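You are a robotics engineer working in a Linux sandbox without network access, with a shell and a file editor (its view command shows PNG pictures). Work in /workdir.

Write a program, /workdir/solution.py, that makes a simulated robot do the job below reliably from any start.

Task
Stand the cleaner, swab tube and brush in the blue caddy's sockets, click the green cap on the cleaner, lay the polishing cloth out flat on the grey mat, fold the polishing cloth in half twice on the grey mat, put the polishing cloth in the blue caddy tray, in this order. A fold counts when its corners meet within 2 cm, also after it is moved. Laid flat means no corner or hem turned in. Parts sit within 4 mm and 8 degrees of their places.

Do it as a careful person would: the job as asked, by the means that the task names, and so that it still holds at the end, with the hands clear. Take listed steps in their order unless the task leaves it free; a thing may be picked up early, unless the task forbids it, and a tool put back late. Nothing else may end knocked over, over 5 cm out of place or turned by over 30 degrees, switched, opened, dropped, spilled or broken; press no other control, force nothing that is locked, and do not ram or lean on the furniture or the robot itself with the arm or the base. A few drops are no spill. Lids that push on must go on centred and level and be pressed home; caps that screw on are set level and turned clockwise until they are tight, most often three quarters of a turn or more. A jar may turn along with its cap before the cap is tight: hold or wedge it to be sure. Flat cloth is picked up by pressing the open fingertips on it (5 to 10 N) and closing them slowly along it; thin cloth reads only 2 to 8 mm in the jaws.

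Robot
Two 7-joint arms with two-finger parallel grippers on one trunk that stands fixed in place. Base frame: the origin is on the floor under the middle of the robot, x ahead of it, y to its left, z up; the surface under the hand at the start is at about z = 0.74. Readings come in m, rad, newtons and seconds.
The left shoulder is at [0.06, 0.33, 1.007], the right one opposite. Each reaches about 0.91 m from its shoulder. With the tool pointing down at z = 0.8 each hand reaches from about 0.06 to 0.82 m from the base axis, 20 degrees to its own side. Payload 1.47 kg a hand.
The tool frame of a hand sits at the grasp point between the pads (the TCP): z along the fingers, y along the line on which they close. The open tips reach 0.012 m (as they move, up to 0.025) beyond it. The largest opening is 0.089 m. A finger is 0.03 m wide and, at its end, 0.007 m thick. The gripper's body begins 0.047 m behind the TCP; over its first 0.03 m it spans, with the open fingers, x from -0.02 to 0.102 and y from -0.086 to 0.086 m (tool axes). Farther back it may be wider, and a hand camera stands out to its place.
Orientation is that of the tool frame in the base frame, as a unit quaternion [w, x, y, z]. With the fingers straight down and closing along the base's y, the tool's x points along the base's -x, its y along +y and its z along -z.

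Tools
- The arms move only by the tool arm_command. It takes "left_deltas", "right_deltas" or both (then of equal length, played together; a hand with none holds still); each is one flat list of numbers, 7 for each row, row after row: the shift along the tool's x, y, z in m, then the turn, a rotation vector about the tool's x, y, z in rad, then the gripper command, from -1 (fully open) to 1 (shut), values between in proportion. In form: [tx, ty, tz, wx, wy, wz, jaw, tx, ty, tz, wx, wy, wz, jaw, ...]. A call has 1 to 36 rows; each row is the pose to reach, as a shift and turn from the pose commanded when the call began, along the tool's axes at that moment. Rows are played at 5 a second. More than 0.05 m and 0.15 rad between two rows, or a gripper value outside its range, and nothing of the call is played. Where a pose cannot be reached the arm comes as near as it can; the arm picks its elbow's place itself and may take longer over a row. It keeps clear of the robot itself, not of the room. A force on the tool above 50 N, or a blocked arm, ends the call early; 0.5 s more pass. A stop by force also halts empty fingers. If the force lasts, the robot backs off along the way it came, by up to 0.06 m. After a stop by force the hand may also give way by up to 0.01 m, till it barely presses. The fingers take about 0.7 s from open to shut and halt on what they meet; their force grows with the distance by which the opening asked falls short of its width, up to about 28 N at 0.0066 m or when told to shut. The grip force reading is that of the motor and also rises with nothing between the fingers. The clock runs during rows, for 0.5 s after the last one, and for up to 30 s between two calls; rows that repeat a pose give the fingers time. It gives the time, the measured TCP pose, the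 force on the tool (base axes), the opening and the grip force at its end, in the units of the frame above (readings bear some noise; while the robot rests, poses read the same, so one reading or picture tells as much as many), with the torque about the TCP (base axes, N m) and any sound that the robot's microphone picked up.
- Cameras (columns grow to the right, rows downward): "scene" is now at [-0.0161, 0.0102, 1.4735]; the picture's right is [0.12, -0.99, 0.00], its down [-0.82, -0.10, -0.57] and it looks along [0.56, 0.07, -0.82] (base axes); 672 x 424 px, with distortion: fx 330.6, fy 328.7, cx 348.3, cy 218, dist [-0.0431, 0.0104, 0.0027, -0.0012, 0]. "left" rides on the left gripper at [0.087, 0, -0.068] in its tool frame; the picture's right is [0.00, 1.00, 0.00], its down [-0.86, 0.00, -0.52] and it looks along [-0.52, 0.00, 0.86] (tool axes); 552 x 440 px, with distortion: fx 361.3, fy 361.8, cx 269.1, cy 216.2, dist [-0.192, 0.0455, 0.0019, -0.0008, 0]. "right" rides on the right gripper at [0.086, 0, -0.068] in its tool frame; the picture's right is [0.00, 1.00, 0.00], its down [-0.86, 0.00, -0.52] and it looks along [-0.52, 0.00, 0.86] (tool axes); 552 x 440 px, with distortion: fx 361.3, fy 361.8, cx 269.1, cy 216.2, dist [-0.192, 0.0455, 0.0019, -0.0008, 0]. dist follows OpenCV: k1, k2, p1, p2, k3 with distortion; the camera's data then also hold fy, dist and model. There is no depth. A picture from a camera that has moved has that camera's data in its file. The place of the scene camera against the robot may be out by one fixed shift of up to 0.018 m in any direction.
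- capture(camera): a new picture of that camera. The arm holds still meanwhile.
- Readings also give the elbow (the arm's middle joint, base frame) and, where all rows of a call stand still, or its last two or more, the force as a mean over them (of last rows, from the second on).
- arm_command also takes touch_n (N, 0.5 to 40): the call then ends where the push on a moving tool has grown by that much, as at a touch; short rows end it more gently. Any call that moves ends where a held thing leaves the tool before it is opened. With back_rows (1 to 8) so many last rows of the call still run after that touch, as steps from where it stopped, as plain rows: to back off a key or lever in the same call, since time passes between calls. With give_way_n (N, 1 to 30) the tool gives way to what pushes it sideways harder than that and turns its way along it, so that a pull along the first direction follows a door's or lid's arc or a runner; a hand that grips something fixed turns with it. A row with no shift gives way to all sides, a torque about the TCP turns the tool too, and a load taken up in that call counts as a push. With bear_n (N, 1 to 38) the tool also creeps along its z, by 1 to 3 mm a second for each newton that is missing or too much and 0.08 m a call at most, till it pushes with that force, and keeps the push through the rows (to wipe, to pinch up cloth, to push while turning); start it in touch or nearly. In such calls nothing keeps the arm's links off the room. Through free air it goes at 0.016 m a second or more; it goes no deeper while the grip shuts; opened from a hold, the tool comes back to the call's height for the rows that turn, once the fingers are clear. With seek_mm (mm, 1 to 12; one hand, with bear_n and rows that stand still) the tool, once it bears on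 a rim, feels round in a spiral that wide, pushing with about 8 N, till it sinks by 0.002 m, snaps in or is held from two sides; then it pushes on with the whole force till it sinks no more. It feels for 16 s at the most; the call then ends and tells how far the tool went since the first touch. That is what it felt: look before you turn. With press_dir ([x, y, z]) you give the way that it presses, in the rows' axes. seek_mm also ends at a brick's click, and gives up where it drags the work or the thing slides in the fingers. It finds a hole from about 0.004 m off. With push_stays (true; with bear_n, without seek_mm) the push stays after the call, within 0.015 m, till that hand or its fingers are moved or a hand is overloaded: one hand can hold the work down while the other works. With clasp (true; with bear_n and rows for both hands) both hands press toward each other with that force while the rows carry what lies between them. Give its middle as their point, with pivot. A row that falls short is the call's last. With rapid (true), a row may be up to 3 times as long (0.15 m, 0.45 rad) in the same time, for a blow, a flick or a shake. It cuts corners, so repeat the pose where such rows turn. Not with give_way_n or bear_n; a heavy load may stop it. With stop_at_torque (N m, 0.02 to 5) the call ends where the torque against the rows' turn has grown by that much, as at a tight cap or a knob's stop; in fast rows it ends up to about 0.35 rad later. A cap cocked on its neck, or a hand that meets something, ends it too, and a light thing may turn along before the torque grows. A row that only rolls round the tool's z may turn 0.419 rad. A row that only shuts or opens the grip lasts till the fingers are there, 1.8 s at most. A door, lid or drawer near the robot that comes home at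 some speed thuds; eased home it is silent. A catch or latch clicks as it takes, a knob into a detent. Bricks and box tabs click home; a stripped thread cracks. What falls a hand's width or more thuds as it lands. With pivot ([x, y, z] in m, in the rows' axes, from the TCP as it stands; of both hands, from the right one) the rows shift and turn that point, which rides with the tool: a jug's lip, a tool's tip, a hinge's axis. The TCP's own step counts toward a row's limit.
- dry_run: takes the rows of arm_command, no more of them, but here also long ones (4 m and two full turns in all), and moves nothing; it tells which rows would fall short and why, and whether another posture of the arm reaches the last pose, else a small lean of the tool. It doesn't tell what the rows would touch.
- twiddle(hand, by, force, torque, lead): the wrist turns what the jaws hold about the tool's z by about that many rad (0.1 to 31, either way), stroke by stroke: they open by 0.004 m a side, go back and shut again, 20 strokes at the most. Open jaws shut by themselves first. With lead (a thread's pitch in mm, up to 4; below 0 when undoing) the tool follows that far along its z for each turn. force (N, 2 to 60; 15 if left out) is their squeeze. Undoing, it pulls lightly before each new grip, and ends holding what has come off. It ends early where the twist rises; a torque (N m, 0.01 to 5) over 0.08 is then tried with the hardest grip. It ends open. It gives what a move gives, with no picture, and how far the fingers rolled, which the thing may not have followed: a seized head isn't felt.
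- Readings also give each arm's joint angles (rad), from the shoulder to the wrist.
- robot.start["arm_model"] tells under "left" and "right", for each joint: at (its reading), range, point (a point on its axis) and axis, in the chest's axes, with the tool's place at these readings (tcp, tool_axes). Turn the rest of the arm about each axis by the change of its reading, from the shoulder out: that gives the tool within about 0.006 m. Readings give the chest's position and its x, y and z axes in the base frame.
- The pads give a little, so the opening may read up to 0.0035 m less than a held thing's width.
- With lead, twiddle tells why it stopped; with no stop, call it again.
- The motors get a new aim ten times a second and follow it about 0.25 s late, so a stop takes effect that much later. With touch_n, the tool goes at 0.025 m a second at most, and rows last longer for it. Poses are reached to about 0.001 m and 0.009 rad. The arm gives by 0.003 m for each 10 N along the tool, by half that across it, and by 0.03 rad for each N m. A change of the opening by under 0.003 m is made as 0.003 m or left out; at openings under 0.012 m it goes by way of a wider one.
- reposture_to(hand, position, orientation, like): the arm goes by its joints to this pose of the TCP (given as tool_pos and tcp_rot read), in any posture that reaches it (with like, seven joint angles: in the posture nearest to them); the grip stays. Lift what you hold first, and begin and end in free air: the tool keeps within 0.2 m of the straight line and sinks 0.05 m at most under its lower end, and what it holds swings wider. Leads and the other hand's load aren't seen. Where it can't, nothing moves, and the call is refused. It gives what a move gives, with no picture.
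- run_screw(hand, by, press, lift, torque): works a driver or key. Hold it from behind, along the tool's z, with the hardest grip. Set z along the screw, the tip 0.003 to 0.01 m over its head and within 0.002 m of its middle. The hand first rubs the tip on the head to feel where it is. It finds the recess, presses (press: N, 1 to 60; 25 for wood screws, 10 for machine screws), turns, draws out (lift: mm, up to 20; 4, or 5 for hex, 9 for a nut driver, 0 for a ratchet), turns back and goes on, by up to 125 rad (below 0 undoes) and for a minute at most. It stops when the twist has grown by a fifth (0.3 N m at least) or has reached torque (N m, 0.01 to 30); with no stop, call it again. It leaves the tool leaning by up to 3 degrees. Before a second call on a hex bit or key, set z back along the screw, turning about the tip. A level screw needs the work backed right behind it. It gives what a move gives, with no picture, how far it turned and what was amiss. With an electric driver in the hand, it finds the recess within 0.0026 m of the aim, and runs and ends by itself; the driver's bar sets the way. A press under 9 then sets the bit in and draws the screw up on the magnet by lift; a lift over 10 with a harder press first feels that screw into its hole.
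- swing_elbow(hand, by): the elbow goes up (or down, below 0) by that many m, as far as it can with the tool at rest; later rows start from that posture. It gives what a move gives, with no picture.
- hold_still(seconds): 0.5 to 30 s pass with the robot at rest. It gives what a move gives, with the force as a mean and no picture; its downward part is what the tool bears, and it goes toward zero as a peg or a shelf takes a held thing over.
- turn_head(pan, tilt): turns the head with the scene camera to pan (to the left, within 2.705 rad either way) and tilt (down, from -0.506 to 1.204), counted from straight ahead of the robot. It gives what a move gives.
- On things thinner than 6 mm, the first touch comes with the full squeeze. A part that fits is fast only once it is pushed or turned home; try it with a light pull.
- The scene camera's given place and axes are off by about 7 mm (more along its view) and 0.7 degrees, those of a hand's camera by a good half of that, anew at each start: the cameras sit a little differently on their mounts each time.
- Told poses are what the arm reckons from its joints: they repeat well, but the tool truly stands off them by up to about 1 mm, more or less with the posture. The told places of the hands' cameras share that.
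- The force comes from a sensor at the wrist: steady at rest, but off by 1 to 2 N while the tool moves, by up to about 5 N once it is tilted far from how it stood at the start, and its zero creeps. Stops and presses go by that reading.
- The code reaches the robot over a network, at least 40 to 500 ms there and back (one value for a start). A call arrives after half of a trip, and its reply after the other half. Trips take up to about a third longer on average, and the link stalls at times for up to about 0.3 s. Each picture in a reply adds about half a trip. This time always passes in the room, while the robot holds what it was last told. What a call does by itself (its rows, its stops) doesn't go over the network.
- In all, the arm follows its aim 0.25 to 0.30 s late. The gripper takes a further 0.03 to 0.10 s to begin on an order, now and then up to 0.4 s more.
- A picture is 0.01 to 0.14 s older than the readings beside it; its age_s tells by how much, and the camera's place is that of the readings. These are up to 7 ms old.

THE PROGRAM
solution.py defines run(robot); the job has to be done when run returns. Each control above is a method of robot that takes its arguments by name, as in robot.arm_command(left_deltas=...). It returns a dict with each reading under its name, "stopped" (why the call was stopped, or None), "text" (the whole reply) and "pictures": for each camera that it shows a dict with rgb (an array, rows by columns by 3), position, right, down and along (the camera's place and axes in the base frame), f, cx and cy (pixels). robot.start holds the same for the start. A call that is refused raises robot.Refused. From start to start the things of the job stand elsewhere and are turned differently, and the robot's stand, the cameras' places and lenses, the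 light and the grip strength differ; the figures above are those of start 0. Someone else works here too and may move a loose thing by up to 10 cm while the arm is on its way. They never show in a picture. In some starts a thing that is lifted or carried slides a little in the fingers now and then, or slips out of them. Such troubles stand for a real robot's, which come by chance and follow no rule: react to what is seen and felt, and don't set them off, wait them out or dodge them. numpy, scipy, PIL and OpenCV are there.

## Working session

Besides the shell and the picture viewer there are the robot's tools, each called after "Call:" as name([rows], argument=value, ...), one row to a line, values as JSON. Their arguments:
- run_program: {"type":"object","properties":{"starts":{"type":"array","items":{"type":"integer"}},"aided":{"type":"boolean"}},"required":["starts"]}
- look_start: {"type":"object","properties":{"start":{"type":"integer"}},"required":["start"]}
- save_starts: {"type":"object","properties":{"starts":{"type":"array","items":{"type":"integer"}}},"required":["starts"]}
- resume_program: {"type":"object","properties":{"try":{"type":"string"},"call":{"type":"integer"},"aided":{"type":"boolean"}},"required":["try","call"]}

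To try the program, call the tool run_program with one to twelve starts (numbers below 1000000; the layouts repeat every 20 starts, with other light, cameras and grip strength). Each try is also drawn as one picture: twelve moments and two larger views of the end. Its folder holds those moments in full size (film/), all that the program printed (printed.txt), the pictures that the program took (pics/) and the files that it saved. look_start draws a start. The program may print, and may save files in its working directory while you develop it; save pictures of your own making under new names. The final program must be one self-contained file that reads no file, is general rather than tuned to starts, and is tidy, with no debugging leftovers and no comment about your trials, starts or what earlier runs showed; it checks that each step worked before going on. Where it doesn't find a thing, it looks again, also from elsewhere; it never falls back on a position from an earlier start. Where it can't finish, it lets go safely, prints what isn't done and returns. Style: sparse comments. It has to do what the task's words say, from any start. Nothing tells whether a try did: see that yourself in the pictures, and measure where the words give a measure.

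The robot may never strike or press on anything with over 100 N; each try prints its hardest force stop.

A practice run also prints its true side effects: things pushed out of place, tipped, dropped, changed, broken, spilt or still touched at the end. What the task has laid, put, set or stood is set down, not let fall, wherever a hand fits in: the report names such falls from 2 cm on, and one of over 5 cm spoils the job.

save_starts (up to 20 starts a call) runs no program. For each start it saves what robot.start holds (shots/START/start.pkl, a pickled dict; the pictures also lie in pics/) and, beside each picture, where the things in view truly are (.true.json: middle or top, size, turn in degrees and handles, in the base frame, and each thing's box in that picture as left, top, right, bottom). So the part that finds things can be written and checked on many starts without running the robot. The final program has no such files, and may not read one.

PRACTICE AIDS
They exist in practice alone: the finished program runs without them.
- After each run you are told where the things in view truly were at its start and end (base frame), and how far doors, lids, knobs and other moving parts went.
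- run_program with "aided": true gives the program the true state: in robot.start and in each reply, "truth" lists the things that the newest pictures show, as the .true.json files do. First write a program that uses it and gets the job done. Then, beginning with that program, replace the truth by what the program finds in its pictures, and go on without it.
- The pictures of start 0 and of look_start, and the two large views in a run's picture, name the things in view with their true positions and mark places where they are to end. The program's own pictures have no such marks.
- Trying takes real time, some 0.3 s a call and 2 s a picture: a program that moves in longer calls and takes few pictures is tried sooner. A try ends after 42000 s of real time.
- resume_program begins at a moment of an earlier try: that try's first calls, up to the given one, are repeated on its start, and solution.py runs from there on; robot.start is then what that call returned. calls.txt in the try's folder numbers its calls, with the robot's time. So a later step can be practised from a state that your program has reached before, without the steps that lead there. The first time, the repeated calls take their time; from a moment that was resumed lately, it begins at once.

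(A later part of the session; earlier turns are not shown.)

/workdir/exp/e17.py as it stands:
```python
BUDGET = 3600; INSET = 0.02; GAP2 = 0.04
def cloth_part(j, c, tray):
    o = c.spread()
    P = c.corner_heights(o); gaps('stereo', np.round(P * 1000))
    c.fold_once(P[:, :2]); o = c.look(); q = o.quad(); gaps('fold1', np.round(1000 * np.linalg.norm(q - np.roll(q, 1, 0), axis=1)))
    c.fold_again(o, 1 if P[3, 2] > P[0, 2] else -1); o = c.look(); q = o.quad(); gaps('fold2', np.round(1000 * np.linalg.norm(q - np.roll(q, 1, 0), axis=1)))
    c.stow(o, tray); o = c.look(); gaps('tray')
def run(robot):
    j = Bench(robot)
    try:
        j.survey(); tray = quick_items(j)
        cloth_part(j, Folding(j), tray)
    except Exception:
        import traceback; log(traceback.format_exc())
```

View /workdir/tmp/m1.png

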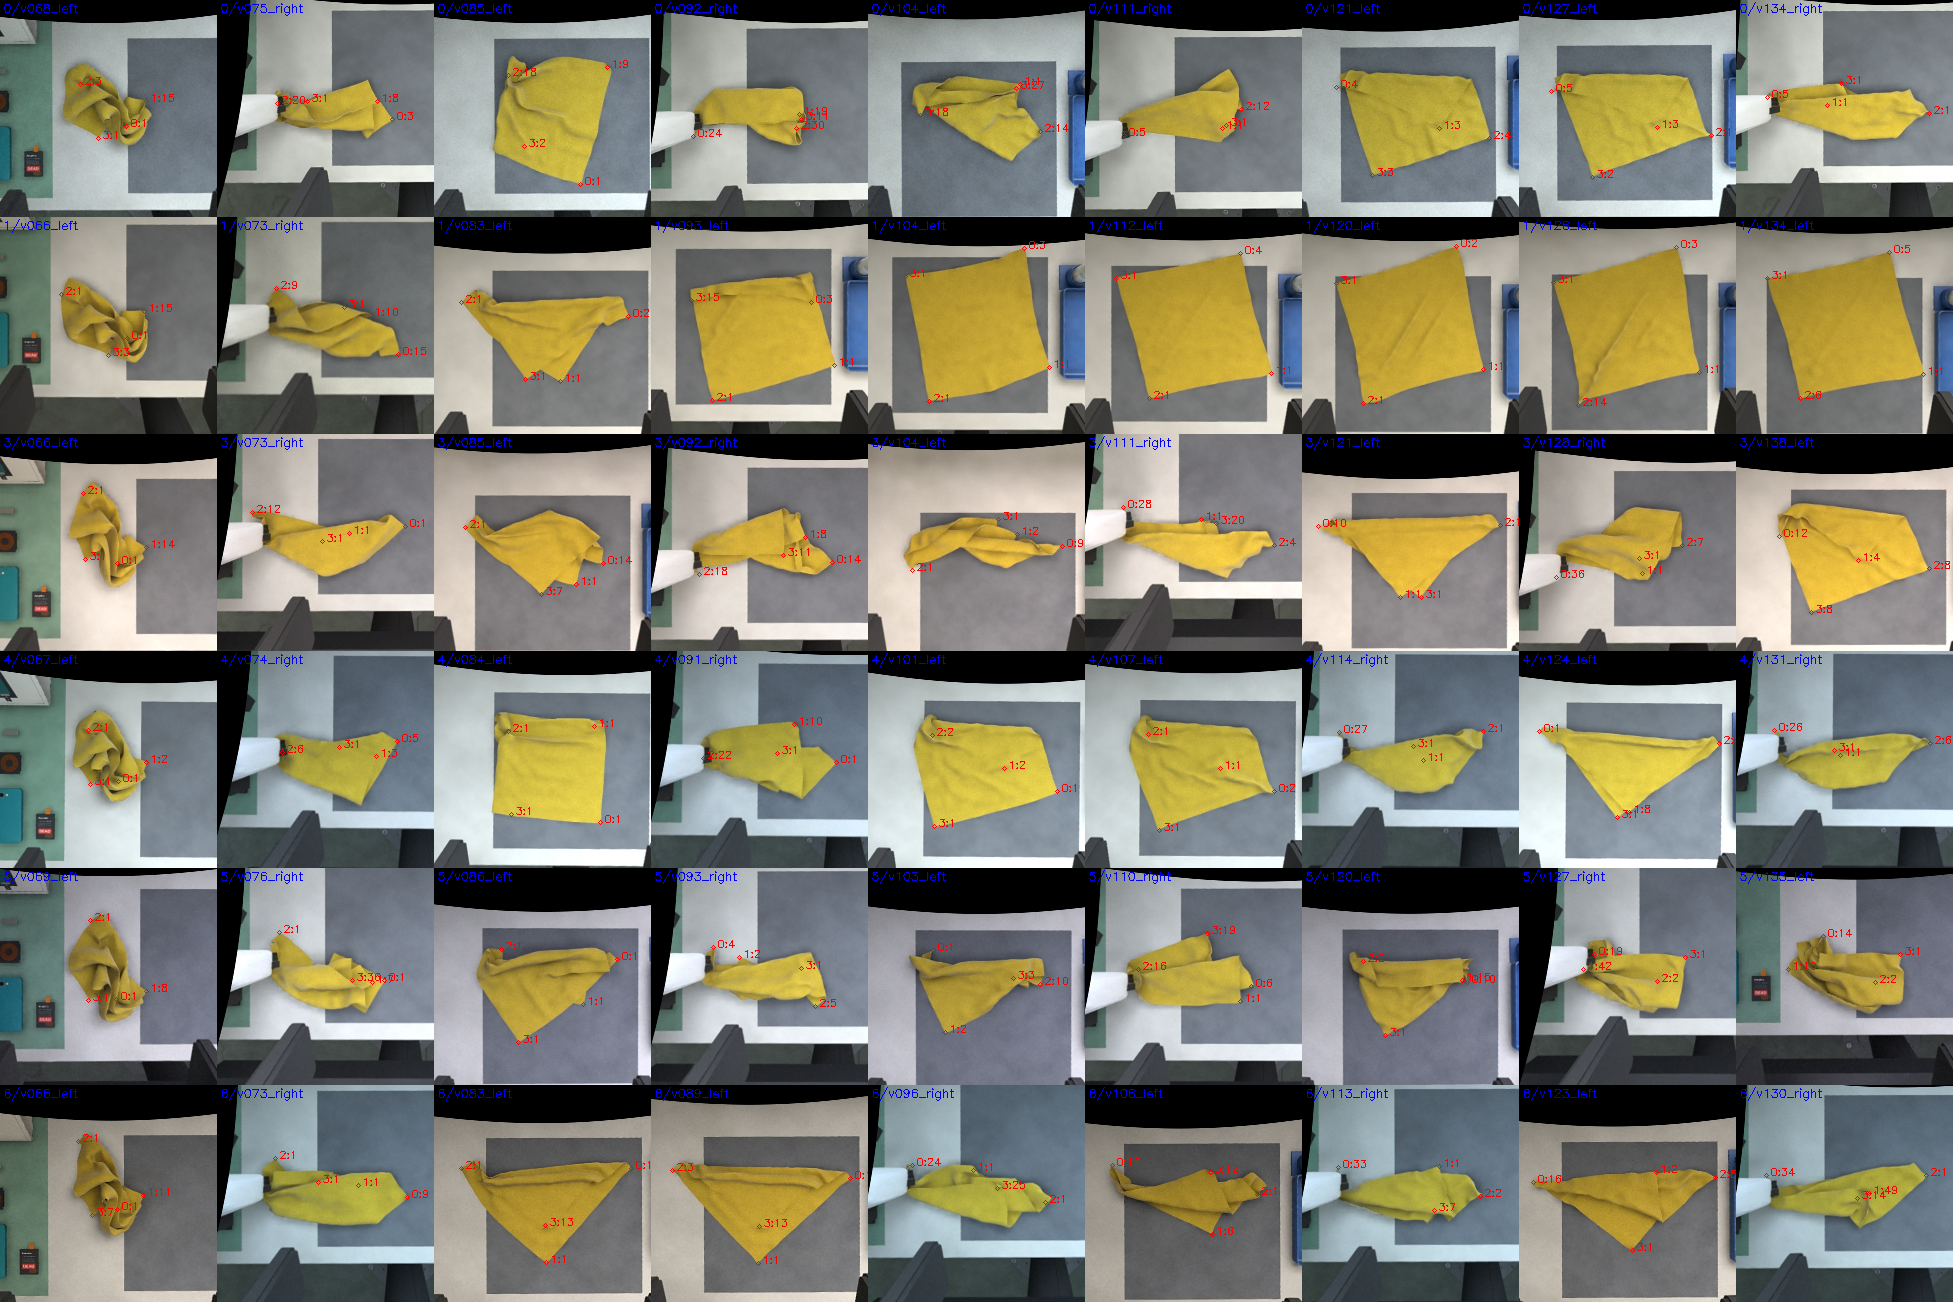

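View /workdir/tmp/m.png

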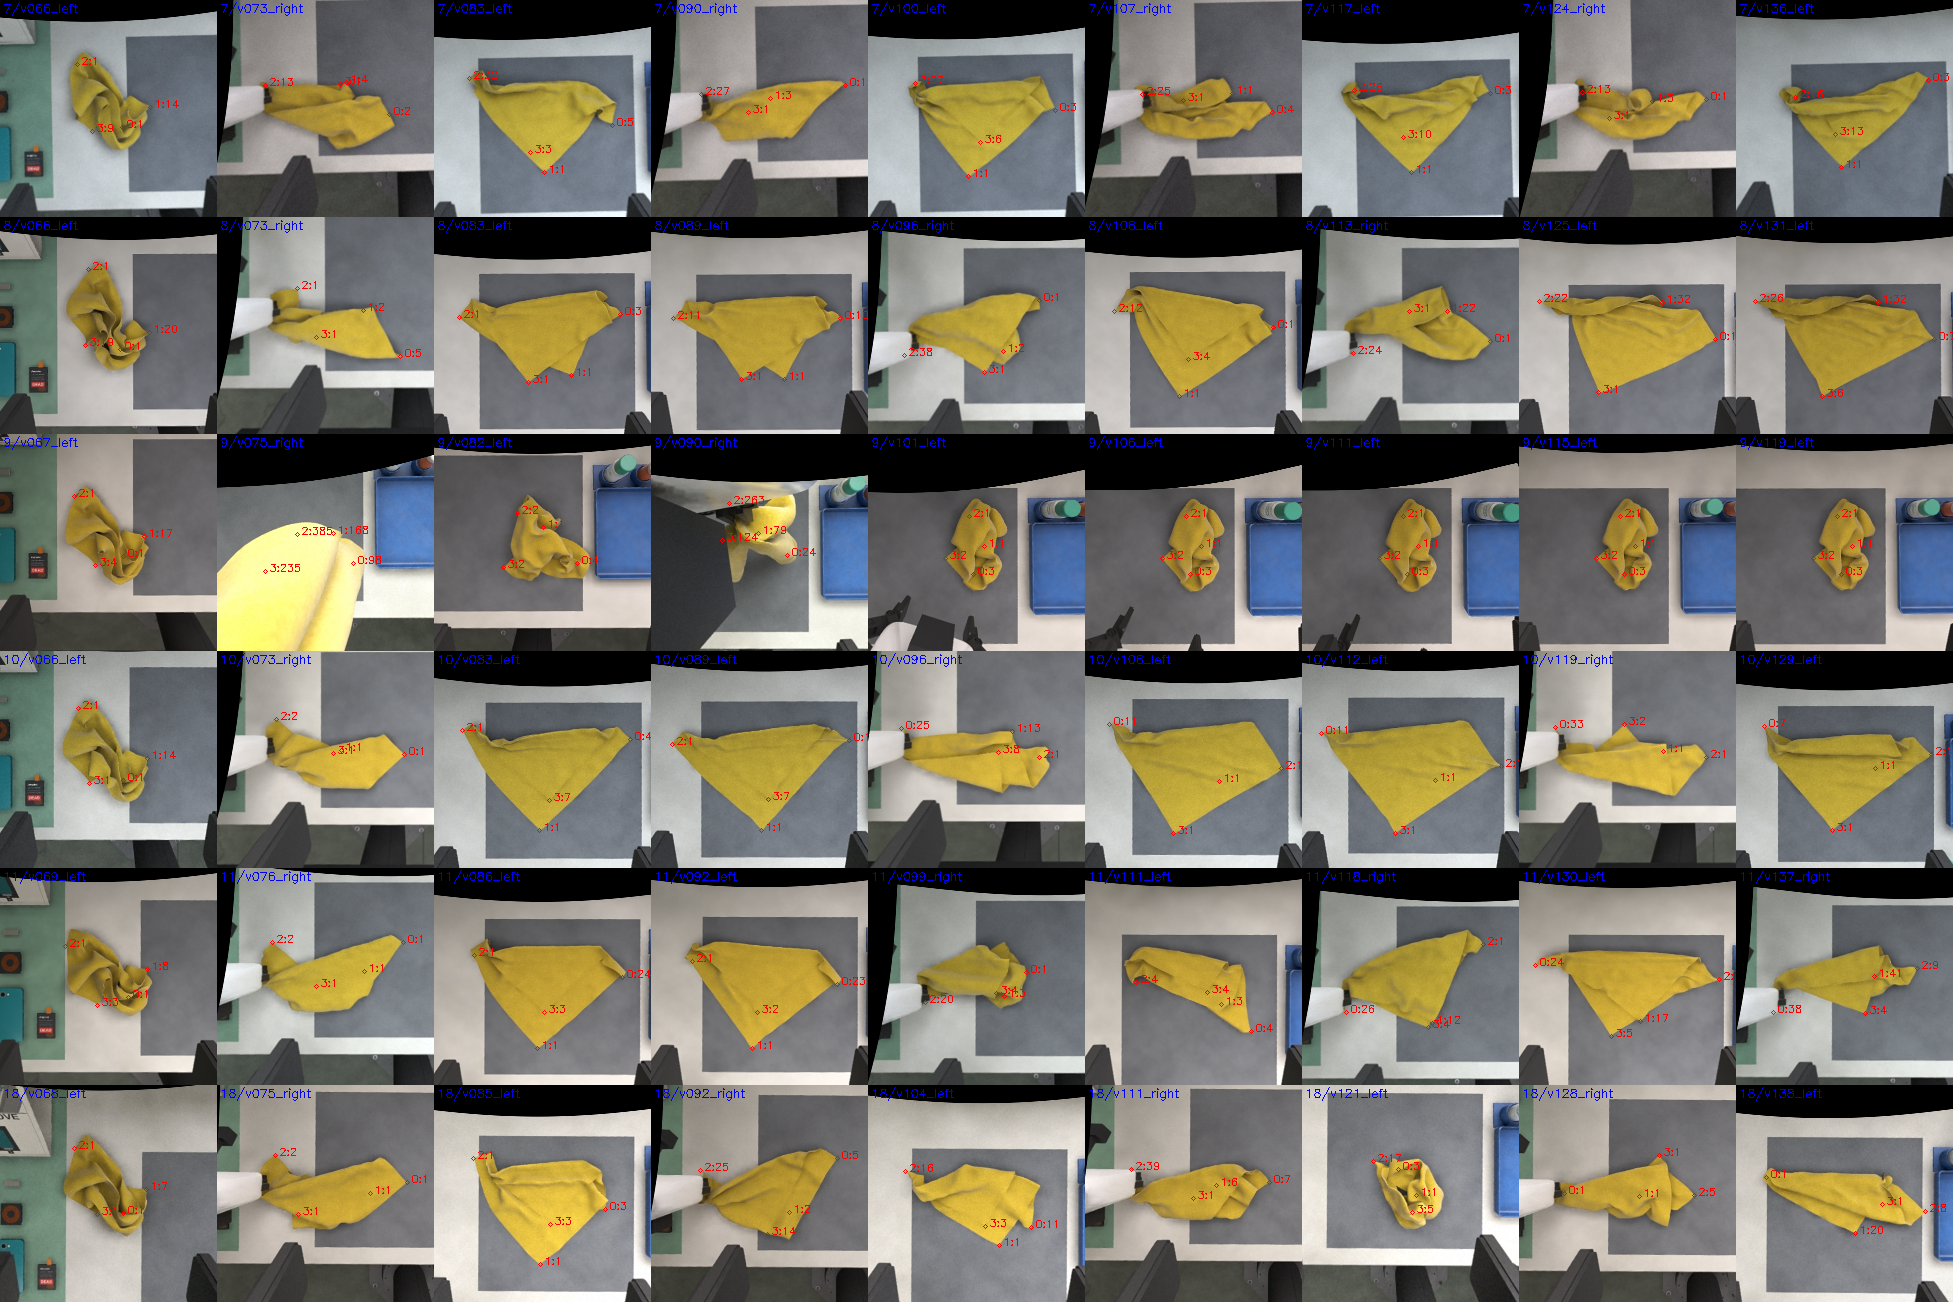

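```bash
cd /workdir && wc -l src/* exp/items.py exp/e17.py && cat src/a_core.py
```

```text
  235 src/a_core.py
  100 src/b_mat.py
   34 src/c_caddy.py
   94 src/c_cloth_see.py
   48 src/d_bench.py
  375 src/e_cloth.py
   36 src/z_dev.py
   29 exp/items.py
   14 exp/e17.py
  965 total
"""Pack the cleaning caddy: stand the three items in their sockets, cap the cleaner,
spread the polishing cloth on the mat, fold it twice and put it in the tray."""
import cv2
import numpy as np
from scipy import ndimage
from scipy.optimize import least_squares
from scipy.spatial.transform import Rotation

OPEN = 0.0888
UP = np.array([0.0, 0.0, 1.0])


class Unfinished(Exception):
    pass


def unit(v):
    return v / max(np.linalg.norm(v), 1e-9)


def heading(angle):
    return np.array([np.cos(angle), np.sin(angle)])


def bearing(v):
    return float(np.arctan2(v[1], v[0]))


def perp(v):
    return np.array([-v[1], v[0]])


def nearest_turn(angle, to, period=2 * np.pi):
    return (angle - to + period / 2) % period - period / 2 + to


def lifted(xy, z):
    xy = np.asarray(xy, float)[..., :2]
    return np.concatenate([xy, np.full(xy.shape[:-1] + (1,), z)], -1)


def attitude(yaw, tilt=(0.0, 0.0)):
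    """Tool axes for fingers down, turned by yaw, then swung towards the level vector tilt."""
    swing = Rotation.from_rotvec([tilt[1], -tilt[0], 0.0])
    return (swing * Rotation.from_euler("yz", [np.pi, yaw])).as_matrix()


def tip_reach(gap):
    """How far the fingertips stand beyond the TCP at this opening."""
    return float(np.interp(gap, [0, 0.015, 0.03, 0.05, 0.07, OPEN],
                           [0.0245, 0.0252, 0.0248, 0.0228, 0.0187, 0.0124]))


# ---------------------------------------------------------------- cameras

class View:
    """A picture with its camera model; mount is a correction (shift, turn) in camera axes."""

    def __init__(self, picture, mount=np.zeros(6)):
        self.picture = picture
        self.rgb = np.asarray(picture["rgb"], np.uint8)
        axes = Rotation.from_matrix(np.array([picture[k] for k in ("right", "down", "along")]).T)
        self.origin = np.asarray(picture["position"], float) + axes.apply(mount[:3])
        self.axes = (axes * Rotation.from_rotvec(mount[3:])).as_matrix()
        self.focal = np.array([picture["f"], picture.get("fy", picture["f"])])
        self.centre = np.array([picture["cx"], picture["cy"]])
        self.dist = np.asarray(picture.get("dist", np.zeros(5)), float)

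    def _distort(self, n):
        k1, k2, p1, p2, k3 = self.dist
        x, y = n[..., 0], n[..., 1]
        r = x * x + y * y
        gain = 1 + r * (k1 + r * (k2 + r * k3))
        return np.stack([x * gain + 2 * p1 * x * y + p2 * (r + 2 * x * x),
                         y * gain + p1 * (r + 2 * y * y) + 2 * p2 * x * y], -1)

    def project(self, points):
        local = (np.asarray(points, float) - self.origin) @ self.axes
        n = np.clip(local[..., :2] / np.maximum(local[..., 2:], 1e-4), -1.6, 1.6)
        return self._distort(n) * self.focal + self.centre

    def rays(self, pixels):
        seen = (np.asarray(pixels, float) - self.centre) / self.focal
        n = seen.copy()
        for _ in range(15):
            n = n + seen - self._distort(n)
        return lifted(n, 1.0) @ self.axes.T

    def on_plane(self, pixels, z):
        rays = self.rays(pixels)
        return self.origin + rays * (z - self.origin[2]) / np.minimum(rays[..., 2:], -1e-3)

    def sample(self, image, points, outside=0):
        pixels = self.project(points).astype(np.float32)
        values = cv2.remap(image, pixels.reshape(-1, pixels.shape[-2], 2), None, cv2.INTER_LINEAR,
                           borderValue=(outside,) * 4)
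        return values.reshape(pixels.shape[:-1] + image.shape[2:])


# ---------------------------------------------------------------- arms

class Hand:
    """One arm. A pose is [x, y, z, yaw, tilt x, tilt y, opening]."""

    def __init__(self, rig, name):
        self.rig, self.name = rig, name
        self.side = 1 if name == "left" else -1
        self.shoulder = np.array([0.06, 0.33 * self.side, 1.007])
        self.mount = np.zeros(6)
        self.gap = self.width if self.width > 0.01 else 0.0
        self.busy = False

    def read(self, what):
        return np.array(self.rig.state[f"{self.name}_{what}"], float)

    @property
    def position(self):
        return self.read("tool_pos")

    @property
    def width(self):
        return float(self.read("grip_width"))

    @property
    def axes(self):
        return Rotation.from_quat(np.roll(self.read("tcp_rot"), -1)).as_matrix()

    @property
    def pose(self):
        axes = self.axes
        tilt = unit(axes[:2, 2]) * np.arccos(np.clip(-axes[2, 2], -1, 1))
        upright = attitude(0.0) @ attitude(0.0, tilt).T @ axes
        # The wrist joint's reading tells which whole turn the yaw is in.
        rough = self.easy_yaw(self.position) + self.side * self.read("joint angles")[6]
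        return np.r_[self.position, nearest_turn(bearing(-upright[:, 0]), rough), tilt, self.gap]

    def easy_yaw(self, xy):
        """The yaw in the middle of the wrist's travel."""
        return bearing(np.asarray(xy)[:2] - self.shoulder[:2]) + self.side * np.pi

    def at(self, base=None, xy=None, z=None, yaw=None, tilt=None, gap=None):
        pose = np.array(self.pose if base is None else base, float)
        for where, value in ((slice(0, 2), xy), (2, z), (3, yaw), (slice(4, 6), tilt), (6, gap)):
            if value is not None:
                pose[where] = np.asarray(value)[:2] if isinstance(where, slice) else value
        return pose

    def stretch(self, pose):
        """Distance from the shoulder to the wrist at this pose."""
        along = attitude(pose[3], pose[4:6])[:, 2]
        arm = pose[:3] - 0.247 * along - self.shoulder
        height = arm @ along
        return np.hypot(height, np.linalg.norm(arm - height * along) - 0.076)

    def leaned(self, pose, limit=0.62):
        """The pose, with the fingers swung outwards as far as the reach asks for."""
        pose = np.array(pose, float)
        outwards = unit(pose[:2] - self.shoulder[:2])
        for _ in range(60):
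            if self.stretch(pose) <= limit:
                break
            pose[4:6] += 0.02 * outwards
        return pose

    def tips_at(self, point, yaw, gap, tilt=(0.0, 0.0), limit=0.63):
        """A pose within reach that has the fingertips at this point."""
        reach = tip_reach(gap)
        pose = self.leaned(np.r_[point + reach * UP, yaw, tilt, gap], limit)
        pose[:3] = point - reach * attitude(yaw, pose[4:6])[:, 2]
        return pose

    @property
    def tips(self):
        return self.position + tip_reach(self.width) * self.axes[:, 2]

    def go(self, *poses, **options):
        return self.rig.move({self: poses}, **options)

    def grip(self, gaps, **options):
        """Rows that stand still and only work the fingers."""
        self.gap = gaps[-1]
        rows = [v for gap in gaps for v in (0, 0, 0, 0, 0, 0, jaw_command(gap))]
        return self.rig.call("arm_command", **{self.name + "_deltas": rows}, **options)

    def look(self):
        return View(self.rig.call("capture", camera=self.name)["pictures"][self.name], self.mount)

    def viewpoint(self, target, height, yaw, slant=0.0):
        """A pose whose camera looks at target from this height, slant off the vertical."""
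        tilt = heading(yaw) * (slant - 0.43)
        eye = np.asarray(target, float) + lifted(-heading(yaw) * height * np.tan(slant), height)
        return np.r_[eye - attitude(yaw, tilt) @ [0.087, 0.0, -0.068], yaw, tilt, OPEN]


def jaw_command(gap):
    return float(np.clip(1 - 2 * gap / OPEN, -1, 1))


class Rig:
    def __init__(self, robot):
        self.robot = robot
        self.state = dict(robot.start)
        self.left, self.right = Hand(self, "left"), Hand(self, "right")
        self.hands = (self.left, self.right)

    def call(self, control, **arguments):
        reply = getattr(self.robot, control)(**arguments)
        self.state.update(reply)
        return reply

    def move(self, paths, step=0.04, **options):
        """Run the hands through their poses together. Returns None, or why they stopped."""
        hands = list(paths)
        knots = np.array([[hand.pose, *paths[hand]] for hand in hands]).swapaxes(0, 1)
        rows = []
        for a, b in zip(knots, knots[1:]):
            change = np.abs(b - a)
            count = max(np.linalg.norm(change[:, :3], axis=1).max() / step,
                        np.linalg.norm(change[:, 3:6], axis=1).max() / 0.125, change[:, 6].max() / 0.03)
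            rows += list(np.linspace(a, b, max(int(np.ceil(count)), 1) + 1)[1:])
        for part in np.array_split(np.array(rows), -(-len(rows) // 36)):
            deltas = {}
            for hand, poses in zip(hands, part.swapaxes(0, 1)):
                position, axes = hand.position, hand.axes
                deltas[hand.name + "_deltas"] = [float(v) for p in poses for v in (
                    *((p[:3] - position) @ axes),
                    *Rotation.from_matrix(axes.T @ attitude(p[3], p[4:6])).as_rotvec(), jaw_command(p[6]))]
                hand.gap = poses[-1, 6]
            reply = self.call("arm_command", **deltas, **options)
            if reply["stopped"]:
                return reply["stopped"]
            if "bear_n" not in options and any(np.linalg.norm(hand.position - pose[:3]) > 0.012
                                               for hand, pose in zip(hands, part[-1])):
                return "fell short"
        return None
```

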